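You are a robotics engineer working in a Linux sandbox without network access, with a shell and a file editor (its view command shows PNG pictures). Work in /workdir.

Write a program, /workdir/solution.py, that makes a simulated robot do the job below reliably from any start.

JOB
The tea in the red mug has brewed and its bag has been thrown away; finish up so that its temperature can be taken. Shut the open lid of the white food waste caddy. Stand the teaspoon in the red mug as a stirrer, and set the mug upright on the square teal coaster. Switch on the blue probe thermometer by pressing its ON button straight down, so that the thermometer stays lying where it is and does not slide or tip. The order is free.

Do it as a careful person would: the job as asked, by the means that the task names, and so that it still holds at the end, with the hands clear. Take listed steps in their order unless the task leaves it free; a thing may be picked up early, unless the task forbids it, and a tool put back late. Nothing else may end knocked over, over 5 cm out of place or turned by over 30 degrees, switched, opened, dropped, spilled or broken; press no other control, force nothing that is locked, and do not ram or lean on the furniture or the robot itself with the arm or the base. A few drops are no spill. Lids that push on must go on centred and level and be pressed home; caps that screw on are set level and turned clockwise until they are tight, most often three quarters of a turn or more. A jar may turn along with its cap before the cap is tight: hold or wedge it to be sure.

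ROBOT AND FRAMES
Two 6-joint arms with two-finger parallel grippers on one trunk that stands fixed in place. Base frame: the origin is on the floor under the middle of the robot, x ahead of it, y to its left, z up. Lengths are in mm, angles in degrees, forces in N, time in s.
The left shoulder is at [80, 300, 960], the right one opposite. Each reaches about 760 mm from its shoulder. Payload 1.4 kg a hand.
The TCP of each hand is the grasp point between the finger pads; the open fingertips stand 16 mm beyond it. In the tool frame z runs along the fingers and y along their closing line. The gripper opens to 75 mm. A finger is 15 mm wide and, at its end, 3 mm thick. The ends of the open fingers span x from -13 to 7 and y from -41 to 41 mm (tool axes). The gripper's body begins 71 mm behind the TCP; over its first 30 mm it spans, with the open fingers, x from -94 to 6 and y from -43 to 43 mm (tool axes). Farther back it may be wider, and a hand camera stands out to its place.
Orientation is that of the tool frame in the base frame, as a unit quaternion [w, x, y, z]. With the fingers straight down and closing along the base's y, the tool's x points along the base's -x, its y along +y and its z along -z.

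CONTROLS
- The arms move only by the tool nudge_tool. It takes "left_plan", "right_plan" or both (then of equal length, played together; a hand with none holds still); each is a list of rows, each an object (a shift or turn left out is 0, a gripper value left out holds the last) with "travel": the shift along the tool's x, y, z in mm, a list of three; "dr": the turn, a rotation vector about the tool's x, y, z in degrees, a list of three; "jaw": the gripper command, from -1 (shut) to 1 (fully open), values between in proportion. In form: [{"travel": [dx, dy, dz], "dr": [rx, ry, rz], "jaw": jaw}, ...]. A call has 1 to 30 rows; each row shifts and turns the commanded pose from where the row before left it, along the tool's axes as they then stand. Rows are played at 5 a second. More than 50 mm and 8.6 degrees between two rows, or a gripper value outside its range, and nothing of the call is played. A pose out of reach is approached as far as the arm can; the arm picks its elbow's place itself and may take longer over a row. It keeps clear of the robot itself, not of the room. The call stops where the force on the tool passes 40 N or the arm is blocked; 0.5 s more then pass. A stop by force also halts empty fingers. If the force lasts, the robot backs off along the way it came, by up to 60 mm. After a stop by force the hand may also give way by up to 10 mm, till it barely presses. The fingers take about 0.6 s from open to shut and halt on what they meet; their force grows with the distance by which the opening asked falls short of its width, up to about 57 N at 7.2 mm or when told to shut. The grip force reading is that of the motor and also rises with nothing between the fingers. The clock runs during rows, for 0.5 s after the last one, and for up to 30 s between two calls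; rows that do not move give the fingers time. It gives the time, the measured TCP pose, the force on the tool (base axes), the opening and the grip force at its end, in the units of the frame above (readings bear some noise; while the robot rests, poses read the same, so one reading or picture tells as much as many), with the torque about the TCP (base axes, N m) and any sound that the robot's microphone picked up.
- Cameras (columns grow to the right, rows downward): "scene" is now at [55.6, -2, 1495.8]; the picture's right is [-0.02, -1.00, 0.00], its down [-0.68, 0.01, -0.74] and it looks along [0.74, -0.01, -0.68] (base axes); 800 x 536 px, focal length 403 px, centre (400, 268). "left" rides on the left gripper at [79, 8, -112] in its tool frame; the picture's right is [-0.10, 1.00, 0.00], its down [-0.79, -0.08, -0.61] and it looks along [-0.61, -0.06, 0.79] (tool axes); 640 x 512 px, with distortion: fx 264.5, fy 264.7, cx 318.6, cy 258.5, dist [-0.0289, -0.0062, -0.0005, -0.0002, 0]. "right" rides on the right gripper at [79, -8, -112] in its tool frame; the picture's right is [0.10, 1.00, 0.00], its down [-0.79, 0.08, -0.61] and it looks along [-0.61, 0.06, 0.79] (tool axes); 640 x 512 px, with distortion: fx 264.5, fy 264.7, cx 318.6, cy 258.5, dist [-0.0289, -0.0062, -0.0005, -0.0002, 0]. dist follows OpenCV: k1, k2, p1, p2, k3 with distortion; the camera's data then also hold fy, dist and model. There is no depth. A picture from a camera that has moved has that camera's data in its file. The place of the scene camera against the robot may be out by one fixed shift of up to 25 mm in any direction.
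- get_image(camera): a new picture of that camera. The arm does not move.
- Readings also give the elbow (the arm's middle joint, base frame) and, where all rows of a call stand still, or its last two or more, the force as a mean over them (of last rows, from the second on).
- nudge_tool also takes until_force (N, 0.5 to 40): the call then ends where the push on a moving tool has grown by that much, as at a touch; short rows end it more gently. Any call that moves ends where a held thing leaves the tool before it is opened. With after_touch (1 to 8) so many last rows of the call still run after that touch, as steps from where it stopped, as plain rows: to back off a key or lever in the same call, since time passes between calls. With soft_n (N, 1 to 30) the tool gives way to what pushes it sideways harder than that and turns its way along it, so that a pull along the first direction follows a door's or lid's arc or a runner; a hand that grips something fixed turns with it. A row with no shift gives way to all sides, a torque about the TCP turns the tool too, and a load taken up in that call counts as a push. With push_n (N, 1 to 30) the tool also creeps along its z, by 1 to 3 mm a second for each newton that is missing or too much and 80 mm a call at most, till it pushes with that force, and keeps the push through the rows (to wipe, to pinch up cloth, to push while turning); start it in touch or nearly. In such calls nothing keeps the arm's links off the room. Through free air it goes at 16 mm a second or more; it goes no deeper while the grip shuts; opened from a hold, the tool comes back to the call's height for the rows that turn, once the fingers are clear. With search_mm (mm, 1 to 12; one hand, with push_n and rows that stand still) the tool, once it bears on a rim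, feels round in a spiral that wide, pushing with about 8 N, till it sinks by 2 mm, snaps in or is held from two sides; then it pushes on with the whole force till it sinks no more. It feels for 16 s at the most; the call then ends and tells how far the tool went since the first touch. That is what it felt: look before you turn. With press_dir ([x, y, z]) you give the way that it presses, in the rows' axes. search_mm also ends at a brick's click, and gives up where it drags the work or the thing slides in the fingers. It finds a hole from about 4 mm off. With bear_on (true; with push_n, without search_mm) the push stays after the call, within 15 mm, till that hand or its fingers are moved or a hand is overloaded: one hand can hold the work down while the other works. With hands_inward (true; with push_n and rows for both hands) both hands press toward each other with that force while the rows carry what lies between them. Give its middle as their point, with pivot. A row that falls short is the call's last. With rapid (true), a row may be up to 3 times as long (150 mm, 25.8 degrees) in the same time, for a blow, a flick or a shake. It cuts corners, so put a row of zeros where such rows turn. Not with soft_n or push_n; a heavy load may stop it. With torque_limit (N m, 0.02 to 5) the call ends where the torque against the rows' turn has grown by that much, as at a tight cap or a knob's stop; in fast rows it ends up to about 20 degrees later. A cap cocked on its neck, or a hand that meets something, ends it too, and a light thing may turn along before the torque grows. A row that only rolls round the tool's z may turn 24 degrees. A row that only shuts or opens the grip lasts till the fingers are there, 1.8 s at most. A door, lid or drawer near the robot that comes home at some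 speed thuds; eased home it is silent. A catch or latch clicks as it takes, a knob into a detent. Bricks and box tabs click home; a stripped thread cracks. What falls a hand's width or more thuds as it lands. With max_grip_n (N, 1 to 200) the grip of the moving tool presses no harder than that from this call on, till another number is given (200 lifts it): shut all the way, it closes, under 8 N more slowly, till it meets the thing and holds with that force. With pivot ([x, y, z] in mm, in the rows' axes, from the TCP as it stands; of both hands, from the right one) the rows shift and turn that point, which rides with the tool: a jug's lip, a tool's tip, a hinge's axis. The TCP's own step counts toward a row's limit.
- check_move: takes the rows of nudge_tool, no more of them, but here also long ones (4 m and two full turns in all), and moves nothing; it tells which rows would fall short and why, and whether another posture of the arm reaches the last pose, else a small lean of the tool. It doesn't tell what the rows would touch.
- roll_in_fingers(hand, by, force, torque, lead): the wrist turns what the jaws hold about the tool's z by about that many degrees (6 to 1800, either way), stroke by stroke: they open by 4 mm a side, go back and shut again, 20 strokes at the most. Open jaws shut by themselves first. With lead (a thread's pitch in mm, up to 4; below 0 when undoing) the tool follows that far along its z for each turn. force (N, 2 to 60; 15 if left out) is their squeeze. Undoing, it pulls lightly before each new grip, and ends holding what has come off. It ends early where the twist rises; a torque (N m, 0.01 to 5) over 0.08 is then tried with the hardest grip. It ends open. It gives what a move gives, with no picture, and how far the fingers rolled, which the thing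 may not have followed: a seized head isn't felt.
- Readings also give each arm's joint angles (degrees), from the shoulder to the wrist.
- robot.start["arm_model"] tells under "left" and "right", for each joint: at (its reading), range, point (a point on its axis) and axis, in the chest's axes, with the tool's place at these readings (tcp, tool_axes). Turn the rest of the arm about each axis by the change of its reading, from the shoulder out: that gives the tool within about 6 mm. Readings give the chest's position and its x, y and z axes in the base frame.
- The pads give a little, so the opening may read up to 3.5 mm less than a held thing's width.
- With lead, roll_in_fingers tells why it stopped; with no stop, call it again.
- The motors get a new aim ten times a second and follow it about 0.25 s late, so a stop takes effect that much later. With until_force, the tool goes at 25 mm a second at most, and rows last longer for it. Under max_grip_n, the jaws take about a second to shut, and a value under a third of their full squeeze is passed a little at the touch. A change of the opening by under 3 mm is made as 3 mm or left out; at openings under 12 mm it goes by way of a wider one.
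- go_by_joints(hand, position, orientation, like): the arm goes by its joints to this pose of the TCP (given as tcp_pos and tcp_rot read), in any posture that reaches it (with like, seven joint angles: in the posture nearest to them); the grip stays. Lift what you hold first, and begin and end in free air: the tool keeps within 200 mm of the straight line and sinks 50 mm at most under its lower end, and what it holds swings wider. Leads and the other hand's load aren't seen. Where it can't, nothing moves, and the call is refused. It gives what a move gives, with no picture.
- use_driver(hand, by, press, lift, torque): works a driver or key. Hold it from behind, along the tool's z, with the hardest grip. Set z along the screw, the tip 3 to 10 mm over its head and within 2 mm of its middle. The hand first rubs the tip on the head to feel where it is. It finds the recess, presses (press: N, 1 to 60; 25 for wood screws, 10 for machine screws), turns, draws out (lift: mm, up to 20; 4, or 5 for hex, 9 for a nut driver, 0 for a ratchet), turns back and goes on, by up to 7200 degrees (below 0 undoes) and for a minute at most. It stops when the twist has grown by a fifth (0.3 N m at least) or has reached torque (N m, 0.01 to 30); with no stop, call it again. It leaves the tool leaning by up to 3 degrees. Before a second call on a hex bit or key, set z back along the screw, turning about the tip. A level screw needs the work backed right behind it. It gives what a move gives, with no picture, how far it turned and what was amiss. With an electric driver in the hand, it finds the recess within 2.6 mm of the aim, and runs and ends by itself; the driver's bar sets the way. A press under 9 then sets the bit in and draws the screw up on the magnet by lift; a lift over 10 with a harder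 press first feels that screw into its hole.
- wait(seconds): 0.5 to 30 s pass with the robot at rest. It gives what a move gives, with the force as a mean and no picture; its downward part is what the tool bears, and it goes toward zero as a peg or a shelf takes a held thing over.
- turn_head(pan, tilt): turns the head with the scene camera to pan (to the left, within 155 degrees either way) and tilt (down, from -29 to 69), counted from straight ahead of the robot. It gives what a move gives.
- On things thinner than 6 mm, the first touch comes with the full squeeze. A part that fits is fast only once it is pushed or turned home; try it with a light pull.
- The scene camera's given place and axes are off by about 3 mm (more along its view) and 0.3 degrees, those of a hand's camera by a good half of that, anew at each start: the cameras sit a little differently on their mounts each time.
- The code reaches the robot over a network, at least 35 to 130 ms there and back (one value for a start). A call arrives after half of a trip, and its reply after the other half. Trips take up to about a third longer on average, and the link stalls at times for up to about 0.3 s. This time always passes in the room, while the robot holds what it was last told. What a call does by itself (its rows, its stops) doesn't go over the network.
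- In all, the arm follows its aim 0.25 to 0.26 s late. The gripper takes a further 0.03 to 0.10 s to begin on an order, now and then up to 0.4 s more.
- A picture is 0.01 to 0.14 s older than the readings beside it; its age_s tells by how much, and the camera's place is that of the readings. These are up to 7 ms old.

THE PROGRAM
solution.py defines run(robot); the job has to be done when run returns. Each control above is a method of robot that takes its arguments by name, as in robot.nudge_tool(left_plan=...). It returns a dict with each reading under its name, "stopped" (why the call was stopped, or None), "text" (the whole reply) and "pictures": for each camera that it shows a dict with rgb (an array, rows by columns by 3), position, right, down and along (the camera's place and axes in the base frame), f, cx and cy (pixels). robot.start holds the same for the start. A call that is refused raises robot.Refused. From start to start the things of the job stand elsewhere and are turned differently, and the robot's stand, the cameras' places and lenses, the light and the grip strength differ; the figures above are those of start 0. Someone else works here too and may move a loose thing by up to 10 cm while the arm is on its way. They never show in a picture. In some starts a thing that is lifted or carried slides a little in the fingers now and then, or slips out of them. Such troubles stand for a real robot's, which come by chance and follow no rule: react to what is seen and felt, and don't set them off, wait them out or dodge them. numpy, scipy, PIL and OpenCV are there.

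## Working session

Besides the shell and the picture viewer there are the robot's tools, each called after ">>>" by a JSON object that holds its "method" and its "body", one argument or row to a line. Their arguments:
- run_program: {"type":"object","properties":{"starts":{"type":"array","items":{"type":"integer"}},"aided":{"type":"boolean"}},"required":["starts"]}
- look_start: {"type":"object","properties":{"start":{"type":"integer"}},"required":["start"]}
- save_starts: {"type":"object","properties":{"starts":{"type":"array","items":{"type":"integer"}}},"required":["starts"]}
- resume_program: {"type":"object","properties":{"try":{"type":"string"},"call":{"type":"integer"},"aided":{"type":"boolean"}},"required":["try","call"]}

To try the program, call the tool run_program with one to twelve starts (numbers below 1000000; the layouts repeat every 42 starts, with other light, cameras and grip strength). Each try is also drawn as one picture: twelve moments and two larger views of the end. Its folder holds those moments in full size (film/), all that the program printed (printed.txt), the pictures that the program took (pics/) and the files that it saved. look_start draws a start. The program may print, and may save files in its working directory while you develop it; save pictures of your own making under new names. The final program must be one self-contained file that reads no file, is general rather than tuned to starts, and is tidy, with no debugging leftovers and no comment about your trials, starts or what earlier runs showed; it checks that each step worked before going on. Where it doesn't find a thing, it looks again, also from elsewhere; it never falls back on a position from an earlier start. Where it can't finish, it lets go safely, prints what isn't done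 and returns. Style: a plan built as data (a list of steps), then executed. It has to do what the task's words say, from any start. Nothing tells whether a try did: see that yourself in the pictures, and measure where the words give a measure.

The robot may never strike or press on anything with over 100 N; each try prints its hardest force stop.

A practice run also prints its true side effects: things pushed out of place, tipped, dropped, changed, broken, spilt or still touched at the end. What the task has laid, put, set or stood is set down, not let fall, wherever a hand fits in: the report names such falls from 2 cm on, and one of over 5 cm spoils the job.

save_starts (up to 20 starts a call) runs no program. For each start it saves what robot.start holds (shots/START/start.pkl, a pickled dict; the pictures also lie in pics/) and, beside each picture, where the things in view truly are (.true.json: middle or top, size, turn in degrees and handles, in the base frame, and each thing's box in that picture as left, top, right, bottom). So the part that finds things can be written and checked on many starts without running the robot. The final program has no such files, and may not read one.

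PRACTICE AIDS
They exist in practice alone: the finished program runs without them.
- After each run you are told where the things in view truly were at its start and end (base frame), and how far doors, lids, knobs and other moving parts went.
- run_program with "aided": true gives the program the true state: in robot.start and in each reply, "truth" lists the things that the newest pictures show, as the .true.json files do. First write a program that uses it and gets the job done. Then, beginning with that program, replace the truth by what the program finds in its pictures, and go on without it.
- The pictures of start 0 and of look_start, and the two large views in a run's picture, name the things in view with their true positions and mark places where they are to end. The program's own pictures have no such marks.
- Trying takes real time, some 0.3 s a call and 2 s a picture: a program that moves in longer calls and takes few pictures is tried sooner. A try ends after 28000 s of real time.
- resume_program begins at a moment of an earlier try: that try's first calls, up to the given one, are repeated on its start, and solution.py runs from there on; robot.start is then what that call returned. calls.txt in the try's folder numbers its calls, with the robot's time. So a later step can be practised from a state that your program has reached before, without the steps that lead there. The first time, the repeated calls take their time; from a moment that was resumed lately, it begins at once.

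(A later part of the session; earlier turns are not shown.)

View /tmp/s.png

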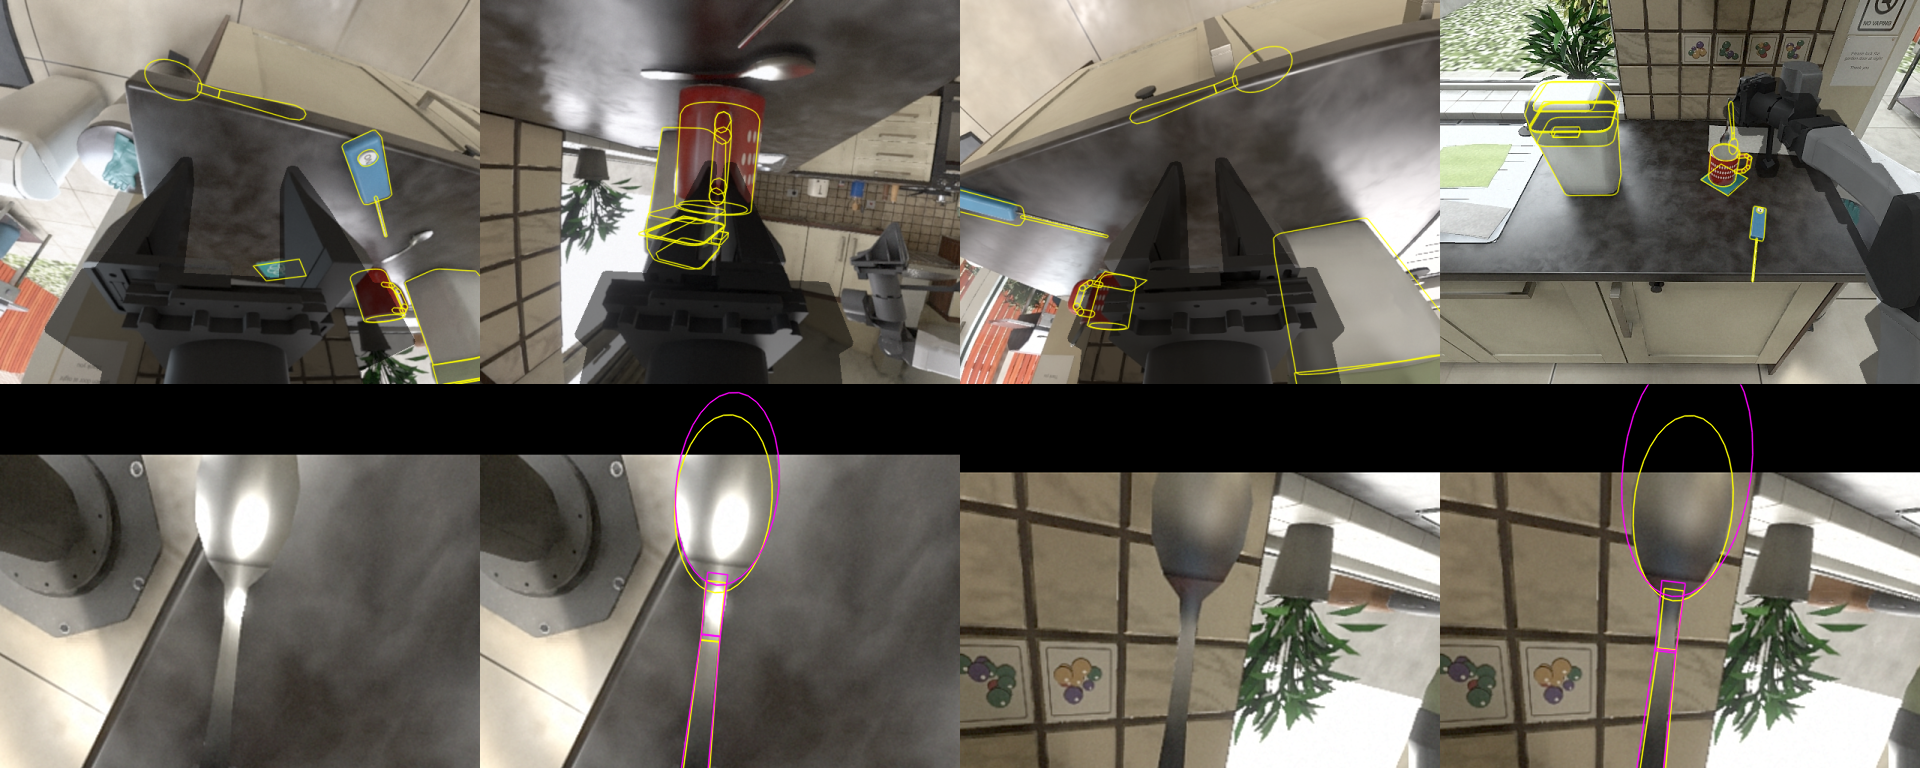

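```bash
cd /workdir && wc -l src/*.py && cat src/10_geom.py src/20_things.py
```

```text
  202 src/10_geom.py
  155 src/20_things.py
  107 src/30_view.py
  222 src/40_see.py
  170 src/50_hand.py
  133 src/60_plan.py
  196 src/70_kitchen.py
  191 src/80_handling.py
  264 src/90_job.py
 1640 total
import copy
from collections import namedtuple

import cv2
import numpy as np
from scipy.optimize import least_squares
from scipy.spatial import ConvexHull
from scipy.spatial.transform import Rotation

UP = np.array([0.0, 0.0, 1.0])
WORKTOP = 900.0


class Trouble(Exception):
    """A step did not go as planned."""


# ---------------------------------------------------------------- geometry

def turn(axis, degrees):
    """Rotation matrices about the x (0), y (1) or z (2) axis."""
    a = np.radians(np.asarray(degrees, float))
    i, j = (axis + 1) % 3, (axis + 2) % 3
    m = np.zeros(a.shape + (3, 3))
    m[..., axis, axis] = 1
    m[..., i, i] = m[..., j, j] = np.cos(a)
    m[..., j, i] = np.sin(a)
    m[..., i, j] = -np.sin(a)
    return m


def from_vector(degrees):
    return Rotation.from_rotvec(np.radians(degrees)).as_matrix()


def to_vector(rot):
    return np.degrees(Rotation.from_matrix(rot).as_rotvec())


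def inverse(rot):
    return np.swapaxes(rot, -1, -2)


def apply(rot, vector):
    return np.einsum("...ij,...j->...i", rot, np.asarray(vector, float))


def norm(vector):
    return np.sqrt(np.einsum("...i,...i->...", vector, vector))


def unit(vector):
    return vector / np.maximum(norm(vector), 1e-9)[..., None]


def wrap(degrees):
    return (degrees + 180) % 360 - 180


def bearing(vector):
    return np.degrees(np.arctan2(vector[..., 1], vector[..., 0]))


def along(degrees):
    """The level unit vector with this bearing."""
    return turn(2, degrees)[..., 0]


def aimed(heading, pitch, roll=0.0):
    """Tool axes with the fingers swung from straight down toward a heading."""
    return turn(2, heading) @ turn(1, 180 - np.asarray(pitch, float)) @ turn(2, roll)


def grid(*axes):
    """All combinations of the given values, one flat array for each."""
    return [a.ravel() for a in np.meshgrid(*axes, indexing="ij")]


def vectors(*components):
    return np.stack(np.broadcast_arrays(*components), axis=-1).astype(float)


def box(low, high):
    return vectors(*grid(*zip(low, high)))


class Pose(namedtuple("Pose", "pos rot")):
    """A place with its axes, or an array of such."""

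    def __matmul__(self, other):
        return Pose(self.pos + apply(self.rot, other.pos), self.rot @ other.rot)

    def __add__(self, shift):
        return Pose(self.pos + shift, self.rot)

    def pick(self, index):
        return Pose(self.pos[index], self.rot[index])

    def undone(self):
        return Pose(-apply(inverse(self.rot), self.pos), inverse(self.rot))

    def carry(self, points):
        """Points given in the pose's own axes, in the base frame."""
        return self.pos[..., None, :] + np.asarray(points, float) @ inverse(self.rot)

    def local(self, points):
        return (points - self.pos) @ self.rot

    @property
    def yaw(self):
        return bearing(self.rot[..., 0])

    @property
    def tilt(self):
        return np.degrees(np.arccos(np.clip(self.rot[..., 2, 2], -1, 1)))


def lying(x, y, yaw, height=WORKTOP):
    return Pose(vectors(x, y, height, yaw)[..., :3], turn(2, yaw))


def joined(poses):
    return Pose(np.concatenate([p.pos.reshape(-1, 3) for p in poses]),
                np.concatenate([p.rot.reshape(-1, 3, 3) for p in poses]))


def eased(count):
    """Shares of a move, a row each, for it to start and end gently."""
    share = np.arange(1, int(count) + 2)[:, None] / (int(count) + 1)
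    return 0.4 * share + 0.6 * share ** 2 * (3 - 2 * share)


def straight(start, end, step):
    """The poses along a straight move; step is a row's mean length."""
    shift, twist = end.pos - start.pos, to_vector(end.rot @ start.rot.T)
    share = eased(max(norm(shift) / step, norm(twist) / min(5.5, 0.4 * step)))
    return Pose(start.pos + share * shift, from_vector(share * twist) @ start.rot)


class Linkage:
    """One arm's kinematics. Its angles are heading, shoulder, elbow, wrist pitch, yaw and roll."""

    def __init__(self, model, chest):
        joints = [i for i, (low, high) in enumerate(model["range"]) if high > low]
        point = np.array(model["point"])[joints] + chest
        axis = np.array(model["axis"])[joints]
        tool = Pose(np.array(model["tcp"]) + chest, np.array(model["tool_axes"]).T)
        wrist = point[5] + axis[5] * (axis[5] @ (point[4] - point[5]))
        self.base = np.array([point[0, 0], point[0, 1], point[1, 2]])
        self.shoulder = norm(point[1] - self.base)
        self.links = norm(np.diff([point[1], point[2], point[3], wrist], axis=0))
        self.tool = -tool.local(wrist)
        sense = np.sign([axis[0, 2], 1, 1, 1, axis[4] @ tool.rot[:, 0], axis[5] @ tool.rot[:, 2]])
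        play = np.array(model["range"])[joints] - np.array(model["at"])[joints, None]
        self.limits = np.sort(self.angles(tool)[:, None] + sense[:, None] * play)
        self.limits[2, 0] = 10.0

    def joints(self, angles):
        """The places of the shoulder, the elbow and the two wrist joints."""
        lean = np.radians(np.cumsum(angles[..., 1:4], axis=-1))
        out = along(angles[..., 0])
        places = [self.base + self.shoulder * out]
        for i, length in enumerate(self.links):
            places.append(places[-1] + length * (np.sin(lean[..., i, None]) * out + np.cos(lean[..., i, None]) * UP))
        return np.stack(places, axis=-2)

    def pose(self, angles):
        rot = (turn(2, angles[..., 0]) @ turn(1, angles[..., 1:4].sum(axis=-1))
               @ turn(0, angles[..., 4]) @ turn(2, angles[..., 5]))
        return Pose(self.joints(angles)[..., 3, :] + apply(rot, self.tool), rot)

    def angles(self, pose):
        """The angles for a pose; out of reach, the elbow's is negative."""
        wrist = pose.pos - apply(pose.rot, self.tool) - self.base
        heading = bearing(wrist)
        m = turn(2, -heading) @ pose.rot
        lean = np.arctan2(m[..., 0, 2], m[..., 2, 2])
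        lean = np.where(lean < -0.5, lean + 2 * np.pi, lean)
        upper, fore, short = self.links
        out = norm(wrist[..., :2]) - self.shoulder - short * np.sin(lean)
        up = wrist[..., 2] - short * np.cos(lean)
        cosine = (out ** 2 + up ** 2 - upper ** 2 - fore ** 2) / (2 * upper * fore)
        elbow = np.arccos(np.clip(cosine, -1, 1)) - np.sqrt(2 * np.maximum(cosine - 1, 0))
        shoulder = np.arctan2(out, up) - np.arctan2(fore * np.sin(elbow), upper + fore * np.cos(elbow))
        rest = [shoulder, elbow, lean - shoulder - elbow,
                -np.arcsin(np.clip(m[..., 1, 2], -1, 1)), np.arctan2(m[..., 1, 0], m[..., 1, 1])]
        return vectors(heading, *np.degrees(rest))

    def levers(self, angles):
        """Metres that the TCP moves for a radian of each joint, one row a joint."""
        return (self.pose(angles + 0.01 * np.eye(6)).pos - self.pose(angles).pos) / np.radians(10.0)

    def slack(self, angles):
        """Degrees left to the nearest joint limit; two millimetres of reach count as a degree."""
        below, bend = angles - self.limits[:, 0], np.radians(angles[..., 2])
        below[..., 2] = 33 * bend * np.abs(bend) - 1
        return np.minimum(below, self.limits[:, 1] - angles).min(axis=-1)

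    def within_limits(self, angles):
        """The nearest angles that the arm can take; a stretched arm keeps pointing the same way."""
        low, high = self.limits.T + [[0.5], [-0.5]]
        return np.clip(angles + np.maximum(low[2] - angles[..., [2]], 0) * [0, -0.5, 1, -0.5, 0, 0], low, high)


# ---------------------------------------------------------------- the things

class Part:
    """A convex piece of one colour."""

    def __init__(self, colour, *points):
        self.colour, self.points = colour, np.vstack(points)
        hull = ConvexHull(self.points)
        self.planes = np.unique(hull.equations.round(5), axis=0)
        face, corner = grid(range(len(hull.simplices)), range(3))
        other = hull.neighbors[face, corner]
        ends = np.stack([hull.simplices[face, (corner + i) % 3] for i in (1, 2)], axis=1)
        self.edges, self.sides = self.points[ends], hull.equations[np.stack([face, other], axis=1)]

    def outline(self, eye):
        """The edges that bound the piece as seen from a point."""
        facing = self.sides @ np.r_[eye, 1] > 0
        return self.edges[facing[:, 0] & ~facing[:, 1]]

    def hit(self, eye, rays):
        """How far each ray runs before it meets the piece."""
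        speed = rays @ self.planes[:, :3].T
        run = -(self.planes @ np.r_[eye, 1]) / np.where(np.abs(speed) < 1e-9, 1e-9, speed)
        enter = np.where(speed < 0, run, 0).max(axis=-1)
        return np.where(enter < np.where(speed < 0, np.inf, run).min(axis=-1), enter, np.inf)


def ring(length, width, radius, height, middle=0.0):
    """A level rectangle with rounded corners, by its half sizes."""
    angles = np.concatenate([np.linspace(a, a + 90, 7) for a in range(0, 360, 90)])
    corners = np.repeat([[1, 1, 0], [-1, 1, 0], [-1, -1, 0], [1, -1, 0]], 7, axis=0)
    return corners * [length - radius, width - radius, 0] + radius * along(angles) + [middle, 0, height]


def disc(radius, height, middle=0.0):
    return radius * along(np.arange(0, 360, 10)) + [middle, 0, height]


def tube(colour, radius, line):
    """Round bars that join points given as (x, z)."""
    ball = radius * unit(np.delete(vectors(*grid(*[(-1, 0, 1)] * 3)), 13, axis=0))
    return [Part(colour, ball + [a[0], 0, a[1]], ball + [b[0], 0, b[1]]) for a, b in zip(line, line[1:])]


def block(low, high, rounding=0.0):
    """An obstacle: a box with rounded upright edges."""
    return (np.add(low, high) / 2, np.subtract(high, low) / 2, rounding)


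class Thing:
    """Coloured parts to recognise it by, blocks to keep clear of, and balls (x, y, z, radius) that it sweeps."""

    def __init__(self, name, parts, blocks, balls=()):
        self.name, self.parts, self.blocks, self.balls = name, parts, blocks, np.array(balls, float)
        self.pose = None

    def at(self, pose):
        other = copy.copy(self)
        other.pose = pose
        return other

    def corners(self):
        points = np.vstack([part.points for part in self.parts])
        return self.pose.carry(box(points.min(axis=0), points.max(axis=0)))

    def gap(self, points):
        local, gaps = self.pose.local(points), []
        for middle, half, rounding in self.blocks:
            out = np.abs(local - middle) - half
            level = norm(np.maximum(out[..., :2] + rounding, 0)) - rounding
            gaps.append(np.hypot(np.maximum(level, 0), np.maximum(out[..., 2], 0))
                        + np.minimum(np.maximum(level, out[..., 2]), 0))
        return np.min(gaps, axis=0)


MUG_HEIGHT, MUG_FLOOR, MUG_WEIGHT = 92.0, 6.0, 4.5
COASTER_HEIGHT = 6.0
SPOON_TIP = np.array([67.0, 0.0, 7.0])
BUTTON = np.array([-34.0, 0.0, 21.0])
HINGE = np.array([30.0, 0.0, 218.0])
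LID_OPEN = 75.0
LID_TAB, LID_TOP = np.array([-118.0, 0.0, 11.0]), np.array([-62.0, 0.0, 57.0])


def make_mug():
    """Its x points to the handle."""
    handle = tube("red", 5.5, [(39, 75), (61, 75), (72, 66), (72, 33), (61, 20), (39, 19)])
    body = [Part("red", disc(37, 0), disc(39, 4), disc(39, MUG_HEIGHT)),
            Part("white", disc(35, MUG_HEIGHT - 1), disc(35, MUG_HEIGHT + 0.1))]
    blocks = [block([-39, -39, 0], [39, 39, MUG_HEIGHT], 39), block([39, -6, 14], [78, 6, 81])]
    foot = [[x, y, 10, 11] for x, y, _ in 30 * along(range(0, 360, 30))]
    return Thing("mug", body + handle, blocks, foot + [[0, 0, 70, 40], [62, 0, 30, 16], [62, 0, 65, 16]])


def make_coaster():
    low, high = [-47.5, -47.5, 0], [47.5, 47.5, COASTER_HEIGHT]
    return Thing("coaster", [Part("teal", box([-47.5, -47.5, 5], high))], [block(low, high)])


def make_thermometer():
    """Its origin lies under the middle of the body, and its x points along the probe."""
    body = [ring(50 - inset, 16 - inset, 4 - inset / 2, z) for z, inset in ((0, 3), (3, 0), (13, 0), (16, 3))]
    parts = [Part("blue", *body), Part("white", disc(8, 16, BUTTON[0]), disc(8, BUTTON[2], BUTTON[0]))]
    return Thing("thermometer", parts + tube("steel", 1.8, [(50, 8), (163, 8)]),
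                 [block([-50, -16, 0], [50, 16, 21]), block([50, -2, 0], [165, 2, 10])])


def make_spoon():
    """Its x points from the handle to the bowl."""
    stations = [(-67, 2, 2), (-64, 4.5, 2), (-55, 6, 2), (10, 3, 8), (27, 3, 7)]
    handle = [[x, side * half, z - under] for x, half, z in stations for side in (-1, 1) for under in (0, 1.5)]
    bowl = disc(1, 0) * [21.5, 14, 0] + [45.5, 0, 7]
    parts = [Part("steel", handle[:16]), Part("steel", handle[12:]), Part("steel", bowl, [[45, 0, 0]])]
    balls = [[-60, 0, 4, 8], [-30, 0, 4, 7], [-5, 0, 6, 7], [20, 0, 6, 8], [50, 0, 5, 17]]
    return Thing("spoon", parts, [block([-67, -6, 0], [25, 6, 9]), block([24, -14, 0], [67, 14, 9], 12)], balls)


def make_stirrer():
    """The room over a mug in which the handle of a spoon may lean."""
    return Thing("stirrer", [], [block([-52, -52, MUG_HEIGHT], [52, 52, 140], 52)])


def make_caddy():
    """Its x points to the back."""
    parts = [Part("white", ring(50, 74, 16, 0), ring(63, 89, 25, 176)),
             Part("green", ring(64, 91, 26, 176), ring(67, 93, 26, 215)),
             Part("inside", ring(64, 90, 24, 214), ring(64, 90, 24, 215.1)),
             Part("covered", box([25, -95, 214], [68, 95, 218]))]
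    return Thing("caddy", parts, [block([-58, -83, 0], [58, 83, 100], 18), block([-67, -93, 100], [67, 93, 218], 18)])


def make_lid():
    """Its origin lies on the hinge, and its tab points along -x."""
    parts = [Part("grey", ring(66, 93, 30, 0, -30), ring(62, 94, 30, 29, -30), ring(59, 76, 27, 56, -30)),
             Part("white", ring(57, 63, 10, 49, -36), ring(53, 60, 10, 60, -36)),
             Part("grey", box([-118, -27, 0], [-95, 27, 11])),
             Part("shade", ring(66, 93, 30, -0.1, -30), ring(66, 93, 30, 0.1, -30)),
             Part("shade", box([-118, -27, -0.1], [-95, 27, 0.1]))]
    return Thing("lid", parts, [block([-96, -94, 0], [36, 94, 60], 20), block([-118, -27, 0], [-95, 27, 11])])


def lid_pose(angle):
    """The lid's axes in the caddy's, when it stands open by the angle."""
    return Pose(HINGE, turn(1, angle))


def make_room(front, caddy):
    """The worktop with its front edge, and the wall, the cupboard and the trunk around the work."""
    home = Pose(np.zeros(3), np.eye(3))
    walls = [block([front + 600, -2000, 0], [3000, 2000, 3000]), block([front + 280, -2000, 1360], [3000, 2000, 3000]),
             block([front + 300, -2000, 0], [3000, caddy.pose.pos[1] - 650, 3000]), block([-200, -160, 0], [150, 160, 1600])]
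    return [Thing("worktop", [], [block([front, -2000, 0], [3000, 2000, WORKTOP])]).at(home),
            Thing("walls", [], walls).at(home)]
```

```bash
cd /workdir && cat src/30_view.py src/40_see.py
```

```text
# ---------------------------------------------------------------- pictures

def without_cast(rgb):
    """The picture with its pale colours made grey on the whole."""
    pixels = rgb[::4, ::4].reshape(-1, 3)
    high, low = pixels.max(axis=1), pixels.min(axis=1)
    pale = pixels[(low > 0.78 * high) & (low > 40) & (high < 240)]
    return rgb * np.median(pale.mean(axis=1, keepdims=True) / pale, axis=0) if len(pale) > 100 else rgb


class View:
    """A picture with its camera."""

    def __init__(self, picture):
        self.rgb = np.ascontiguousarray(picture["rgb"])
        axes = np.stack([picture["right"], picture["down"], picture["along"]], axis=1)
        self.pose = Pose(np.array(picture["position"], float), Rotation.from_matrix(axes).as_matrix())
        self.focal = np.array([picture["f"], picture.get("fy", picture["f"])])
        self.centre = np.array([picture["cx"], picture["cy"]]) - 0.5
        self.radial = np.array(picture.get("dist", np.zeros(5)))[:2]
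        self.clear = np.ones(self.rgb.shape[:2], np.uint8)
        self.smooth = cv2.GaussianBlur(without_cast(self.rgb.astype(np.float32)), (0, 0), 0.6)

    def stretch(self, xy):
        r2 = np.minimum((xy ** 2).sum(-1, keepdims=True), 3.0)
        return 1 + self.radial[0] * r2 + self.radial[1] * r2 ** 2

    def project(self, points):
        local = self.pose.local(points)
        xy = local[..., :2] / np.maximum(local[..., 2:], 1e-3)
        return self.centre + self.focal * xy * self.stretch(xy)

    def rays(self, pixels):
        xy = seen = (np.asarray(pixels, float) - self.centre) / self.focal
        for _ in range(6):
            xy = seen / self.stretch(xy)
        return vectors(xy[..., 0], xy[..., 1], 1) @ self.pose.rot.T

    def on_level(self, pixels, height):
        """Where the pixels' rays meet a level plane."""
        rays = self.rays(pixels)
        return self.pose.pos + rays * (height - self.pose.pos[2]) / np.minimum(rays[..., 2:], -1e-3)

    def colours(self, pixels):
        return sample(self.smooth, pixels)

    def shows(self, pixels):
        """Whether pixels lie in the picture and are not covered by the robot."""
        return sample(self.clear, pixels) > 0

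    def hide(self, points, margin=0):
        """Marks the convex hull of points as covered."""
        ahead = points[self.pose.local(points)[:, 2] > 5]
        if len(ahead) > 2:
            hull = cv2.convexHull(np.clip(self.project(ahead), -4000, 4000).astype(np.int32))
            cv2.fillConvexPoly(self.clear, hull, 0)
            cv2.polylines(self.clear, [hull], True, 0, 2 * margin + 1)

    def masked(self, hulls, margin=0):
        """A copy in which more is covered."""
        other = copy.copy(self)
        other.clear = self.clear.copy()
        for points in hulls:
            other.hide(points, margin)
        return other


def sample(image, pixels):
    """The image's values at an array of pixels; zero outside."""
    shape = pixels.shape[:-1] + image.shape[2:]
    if not pixels.size:
        return np.zeros(shape)
    places = np.clip(pixels, -9, 9000).astype(np.float32).reshape(-1, pixels.shape[-2], 2)
    return cv2.remap(image, places, None, cv2.INTER_LINEAR).reshape(shape)


def edge_planes(view):
    """Normals of the planes through the camera and the picture's straight edges, with weights."""
    grey = cv2.cvtColor(view.rgb, cv2.COLOR_RGB2GRAY)
    grey = (255 * (grey / 255.0) ** 0.6).astype(np.uint8)
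    found = cv2.createLineSegmentDetector().detect(grey)[0]
    ends = np.zeros((0, 2, 2)) if found is None else found.reshape(-1, 2, 2)
    length = norm(ends[:, 0] - ends[:, 1])
    keep = (length > 18) & view.shows(ends).all(axis=1) & view.shows(ends.mean(axis=1))
    rays = view.rays(ends[keep])
    return unit(np.cross(rays[:, 0], rays[:, 1])), np.minimum(length[keep], 80) / 40


def off_square(normals):
    """Degrees by which each edge misses the nearest of the room's three directions."""
    return np.degrees(np.abs(normals).min(axis=-1))


def room_turn(view):
    """The small turn that makes the picture's edges plumb, level and square, and its support."""
    normals, weight = edge_planes(view)
    if len(normals) < 12:
        return np.zeros(3), 0.0
    trials = vectors(*grid(*[np.arange(-9, 9.1, 1.5)] * 3))
    misses = off_square(normals @ inverse(from_vector(trials)))
    best = trials[np.argmax(np.exp(-(misses / 1.2) ** 2) @ weight)]
    for scale in (0.8, 0.3):
        best = least_squares(lambda v: off_square(normals @ from_vector(v).T) * weight, best,
                             loss="arctan", f_scale=scale).x
    return best, weight[off_square(normals @ from_vector(best).T) < 0.6].sum()


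# ---------------------------------------------------------------- finding things in pictures

# How a colour stands out: weights of red, green and blue, scaled so that a clear edge gives a contrast of 1.
TINTS = {"red": [4, -2, -2], "teal": [-7, 3.5, 3.5], "blue": [-7, 0, 7], "green": [-13, 29, -16]}
# Ranges of hue and the least saturation, to find patches worth a closer look, with the height of their middle.
PATCHES = {"mug": (-16, 14, 0.5, 46), "coaster": (150, 192, 0.3, 6), "thermometer": (190, 225, 0.25, 12),
           "caddy": (58, 125, 0.13, 197)}
# The turns to try at a likely place, and how far to search around it.
HUNTS = {"mug": (range(-180, 180, 12), 24), "coaster": (range(-45, 45, 10), 24), "spoon": ((-6, 0, 6), 4),
         "thermometer": (range(-180, 180, 10), 24), "caddy": (range(-20, 21, 10), 48)}
# The share of its outline that a picture has to bear out for a thing to count as seen.
LEAST_SUPPORT = 0.58

Contour = namedtuple("Contour", "points pixels normals tints leeway share")
Fix = namedtuple("Fix", "pose support")


def contour(view, thing, others=(), spacing=3.0):
    """Points at which a thing's colours should end in a picture, with the outward normals there."""
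    points, ahead, colours = [], [], []
    for part in thing.parts:
        edges = part.outline(thing.pose.local(view.pose.pos)).reshape(-1, 2, 3)
        ends = view.project(thing.pose.carry(edges))
        length = np.minimum(norm(ends[:, 1] - ends[:, 0]), 500)
        at = np.arange(spacing / 2, length.sum(), spacing)
        i = np.searchsorted(np.cumsum(length), at)
        way = edges[i, 0] - edges[i, 1]
        points.append(edges[i, 1] + way * ((np.cumsum(length)[i] - at) / length[i])[:, None])
        ahead.append(points[-1] + 0.1 * unit(way))
        colours += [part.colour] * len(at)
    points, colours = np.vstack(points), np.array(colours, str)
    pixels = view.project(thing.pose.carry(points))
    normals = unit(view.project(thing.pose.carry(np.vstack(ahead))) - pixels)[:, ::-1] * [1, -1]
    rays = view.rays(pixels + np.array([-2.2, -0.7, 0.7, 2.2])[:, None, None] * normals)
    parts = [(t.pose, part) for t in (thing, *others) for part in t.parts]
    runs = [part.hit(pose.local(view.pose.pos), rays @ pose.rot) for pose, part in parts]
    across = np.array([part.colour for _, part in parts] + [""])[np.argmin(runs + [np.full(rays.shape[:2], 1e6)], axis=0)]
    outward = across[1] == colours
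    normals, across = np.where(outward[:, None], normals, -normals), np.where(outward, across, across[::-1])
    tints = np.array([TINTS.get(a, -np.array(TINTS.get(b, [0, 0, 0]))) for a, b in across[1:3].T]).reshape(-1, 3)
    narrow = (np.isin(across[1:3], list(TINTS)) & (across[1:3] != across[::3])).any(axis=0)
    clean = (across[1] == colours) & (across[2] != colours) & ~narrow & (colours != "covered")
    keep = clean & view.shows(pixels - 3 * normals) & view.shows(pixels + 3 * normals)
    leeway = np.maximum(1.5, 1.8 * view.focal[0] / norm(thing.pose.carry(points) - view.pose.pos))[:, None]
    return Contour(points[keep], pixels[keep], normals[keep], tints[keep].astype(np.float32), leeway[keep],
                   keep.sum() / max(clean.sum(), 1))


def contrast(view, pixels, line, reach):
    """How much the picture changes across a contour, in the sense that its colours call for; 1 is a clear edge."""
    inner, outer = (view.colours(pixels + side * reach * line.normals) for side in (-1, 1))
    level = inner.sum(-1) + 30, outer.sum(-1) + 30
    tinted = ((inner - outer) * line.tints).sum(-1) / np.minimum(np.maximum(*level), 1.5 * np.minimum(*level) + 60)
    return np.where(line.tints.any(-1), tinted, np.abs(np.log((inner + 10) / (outer + 10))).max(axis=-1) / 0.33)


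def clarity(view, pixels, line):
    """From 0 to 1, how clearly the picture has an edge at each point of a contour; mere texture doesn't count."""
    def step(offsets):
        return np.abs(np.log((view.colours(pixels + offsets) + 10) / (view.colours(pixels - offsets) + 10))).max(axis=-1)

    plain = (step(line.leeway * line.normals) - step(line.leeway * line.normals[:, ::-1] * [1, -1])) / 0.16
    glossy = np.minimum(plain, contrast(view, pixels, line, 2.5 * line.leeway))
    return np.clip(np.where(line.tints.any(-1), np.maximum(contrast(view, pixels, line, line.leeway), glossy), plain), 0, 1)


def search(view, thing, others, turns, span, step, heights=(0,)):
    """Tries a thing at places and turns around its pose, and gives it in the best."""
    shifts = vectors(*grid(*[np.arange(-span, span + 0.1, step)] * 2, heights))
    size = step * view.focal[0] / norm(thing.pose.pos - view.pose.pos)
    best = -np.inf, thing.pose
    for angle in turns:
        pose = Pose(thing.pose.pos, turn(2, angle) @ thing.pose.rot)
        line = contour(view, thing.at(pose), others, max(2.5, size))
        pixels = view.project(pose.carry(line.points) + shifts[:, None])
        value = np.clip(contrast(view, pixels, line, max(1.5, 0.7 * size)), -0.2, 1) - 0.4
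        score = (value * view.shows(pixels)).sum(axis=1) - 0.004 * abs(angle) - 0.002 * norm(shifts)
        if score.max() > best[0]:
            best = score.max(), pose + shifts[score.argmax()]
    return thing.at(best[1])


def snap(view, thing, others, spread, reaches=(7, 4, 3, 2), pivot=None):
    """Fits a thing's contour to the picture's edges.

    Spread tells how far it may shift and turn, in its own axes or those of a pivot."""
    def moved(x):
        return pivot @ Pose(x[..., :3], from_vector(x[..., 3:])) @ pivot.undone() @ thing.pose

    pivot = pivot or thing.pose
    x, firmness = np.zeros(6), np.diag(1.0 / np.square(spread))
    for reach in reaches:
        line = contour(view, thing.at(moved(x)), others)
        if len(line.points) < 8:
            return Fix(thing.pose, 0.0)
        offsets = np.arange(-reach, reach + 0.1, 0.25)[:, None]
        inner, outer = (view.colours(line.pixels + (offsets[..., None] + side) * line.normals) for side in (-0.8, 0.8))
        slope = np.where(line.tints.any(-1), ((inner - outer) * line.tints).sum(-1), np.abs(inner - outer).sum(-1))
        found = offsets[(slope * np.exp(-0.5 * (offsets / reach) ** 2)).argmax(axis=0)]
        edge = line.pixels + found * line.normals
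        trust = clarity(view, edge, line) * (np.abs(found[:, 0]) < reach)
        for _ in range(4):
            pixels = view.project(moved(x + 0.1 * np.eye(7, 6, -1)).carry(line.points))
            miss = ((pixels - edge) * line.normals).sum(-1)
            slopes, weight = (miss[1:] - miss[0]) / 0.1, 0.4 * trust / (1 + (miss[0] / (0.3 * reach)) ** 2)
            x = x - np.linalg.solve((slopes * weight) @ slopes.T + firmness, (slopes * weight) @ miss[0] + firmness @ x)
    return Fix(moved(x), clarity(view, pixels[0], line).mean() * min(1.0, 0.4 + 1.5 * line.share))


def plainness(view, spoon):
    """The share of a spoon's length along which the ground is alike on both its sides."""
    x = np.linspace(-70, 70, 20)
    sides = vectors(x, np.where(x > 20, 21, 13) * np.array([[1], [-1]]), 0)
    pixels = view.project(spoon.carry(sides))
    light = np.log(view.colours(pixels).sum(axis=-1) + 30)
    return np.mean((np.abs(light[0] - light[1]) < 0.45) | ~view.shows(pixels).all(axis=0))


def patch_seeds(view, thing):
    """Places on the worktop that lie under patches of the thing's colour."""
    low, high, saturation, height = PATCHES[thing.name]
    hue, strength, light = np.moveaxis(cv2.cvtColor(view.smooth, cv2.COLOR_RGB2HSV), -1, 0)
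    mask = (np.abs(wrap(hue - (low + high) / 2)) < (high - low) / 2) & (strength > saturation) & (light > 35)
    mask = cv2.morphologyEx(mask.astype(np.uint8) * view.clear, cv2.MORPH_CLOSE, np.ones((3, 3)))
    _, _, stats, middles = cv2.connectedComponentsWithStats(cv2.morphologyEx(mask, cv2.MORPH_OPEN, np.ones((3, 3))))
    places = view.on_level(middles[1:], WORKTOP + height)
    area = stats[1:, cv2.CC_STAT_AREA] * (view.pose.local(places)[:, 2] / view.focal[0]) ** 2
    likely = (area > 500) & (area < 20000) & in_bounds(places)
    back = 55 if thing.name == "caddy" else 0
    return [lying(x + back, y, 0) for x, y, _ in places[likely][np.argsort(-area[likely])[:5]]]


def in_bounds(places):
    """Whether places lie in the part of the worktop that the work could be on."""
    return (places[..., 0] > 300) & (places[..., 0] < 900) & (np.abs(places[..., 1]) < 620)


def spoon_seeds(view, spoon, others, count=10):
    """Poses in which the spoon's outline runs along edges of the worktop as seen from above."""
    cell = 2.0
    x, y = np.meshgrid(np.arange(300, 860, cell), np.arange(-480, 480, cell), indexing="ij")
    pixels = view.project(vectors(x, y, WORKTOP + 5))
    free = view.masked([other.pose.carry(part.points) for other in others for part in other.parts], margin=2)
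    shown = cv2.erode(free.shows(pixels).astype(np.uint8), np.ones((3, 3)))
    light = np.log(view.colours(pixels) + 10)
    slope = ((cv2.Sobel(light, cv2.CV_32F, 0, 1) + 1j * cv2.Sobel(light, cv2.CV_32F, 1, 0)) ** 2).mean(axis=-1)
    edges = (shown * slope / (np.abs(slope) + 0.25)).astype(np.complex64)
    above = copy.copy(view)
    above.pose = Pose(np.array([0, 0, WORKTOP + view.focal[0]]), turn(0, 180))
    above.clear = np.ones_like(view.clear)
    line = contour(above, spoon.at(lying(0, 0, 0)), spacing=2)
    yaws, scores = np.arange(0, 360, 4), []
    for yaw in yaws:
        kernel = np.zeros((75, 75), np.complex64)
        cells = np.round(apply(turn(2, yaw), line.points)[:, :2] / cell).astype(int) + 37
        np.add.at(kernel, tuple(cells.T), np.exp(2j * np.radians(yaw - bearing(line.normals))))
        scores.append(sum(cv2.filter2D(part(edges).copy(), -1, part(kernel).copy()) for part in (np.real, np.imag)))
    best, seeds = np.max(scores, axis=0) * (x < 790), []
    for _ in range(count):
        i, j = np.unravel_index(best.argmax(), best.shape)
        seeds.append(lying(x[i, j], y[i, j], yaws[np.argmax([score[i, j] for score in scores])]))
        best[max(i - 12, 0):i + 13, max(j - 12, 0):j + 13] = -np.inf
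    return seeds


def front_edge(view):
    """The x of the worktop's front edge, where the dark top ends above the pale doors."""
    x, y = np.meshgrid(np.arange(250, 560, 2.0), np.arange(-260, 260, 4.0), indexing="ij")
    pixels = view.project(vectors(x, y, WORKTOP - 30))
    light, shown = np.log(view.colours(pixels).sum(axis=-1) + 30), view.shows(pixels)
    drop = np.clip(light[:-6] - light[6:], -0.6, 0.6) * shown[:-6] * shown[6:]
    return x[drop.sum(axis=1).argmax() + 3, 0]


def refine(view, thing, others, turns, span):
    """The best fit of a thing that stands on the worktop within a span of its pose."""
    thing = search(view, thing, others, turns, span, span / 4)
    again = turns if thing.name == "mug" else (-6, -3, 0, 3, 6)
    thing = search(view, thing, others, again, 6, 2, heights=(-6, 0, 6))
    return snap(view, thing, others, [30, 30, 5, 0.3, 0.3, 10])


def hunt(view, thing, others):
    """Fits of a thing at each likely place in a picture."""
    seeds = spoon_seeds(view, thing, others) if thing.name == "spoon" else patch_seeds(view, thing)
    fits = [refine(view, thing.at(seed), others, *HUNTS[thing.name]) for seed in seeds]
    return [Fix(pose, support * (plainness(view, pose) if thing.name == "spoon" else 1)) for pose, support in fits]


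def best_fit(fits):
    return max(fits, key=lambda fix: fix.support, default=Fix(None, 0.0))


def lid_opening(view, lid, caddy):
    """The angle at which a caddy's lid stands."""
    trials = [lid.at(caddy.pose @ lid_pose(angle)) for angle in range(0, 81, 4)]
    fix = best_fit(snap(view, trial, [caddy], [0.7, 0.7, 0.7, 0.1, 10, 0.1], (5, 3, 2)) for trial in trials)
    return to_vector(caddy.pose.rot.T @ fix.pose.rot)[1], fix.support


def handle_scores(view, mug, others, yaws):
    """How much a picture speaks for a mug's handle pointing in each of some directions."""
    scores = []
    for yaw in yaws:
        line = contour(view, mug.at(Pose(mug.pose.pos, turn(2, yaw))), others)
        scores.append((clarity(view, line.pixels, line) - 0.5) @ (norm(line.points[:, :2]) > 42))
    return np.array(scores)


def stirrer_support(view, spoon, mug):
    """How well a picture bears out a spoon that stands in the mug with its flat side toward the camera."""
    mouth, view, fits = view.masked([mug.carry(disc(35, MUG_HEIGHT))]), copy.copy(view), []
    wall = view.masked([mug.carry(np.vstack([disc(39, 0), disc(39, MUG_HEIGHT)]))])
    view.clear = np.where(mouth.clear, wall.clear, view.clear)
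    for side, aside, lean in zip(*grid((0, 180), range(-54, 55, 9), (10, 18, 26))):
        heading = bearing(mug.local(view.pose.pos)) + side + aside
        rot = turn(2, heading) @ turn(1, 90 + lean)
        pose = mug @ Pose(33 * along(heading) + MUG_HEIGHT * UP - rot @ [-25, 0, 4], rot)
        fits.append(snap(view, spoon.at(pose), [], [3, 3, 2, 3, 3, 4], (4, 2)))
    return best_fit(fits).support
```

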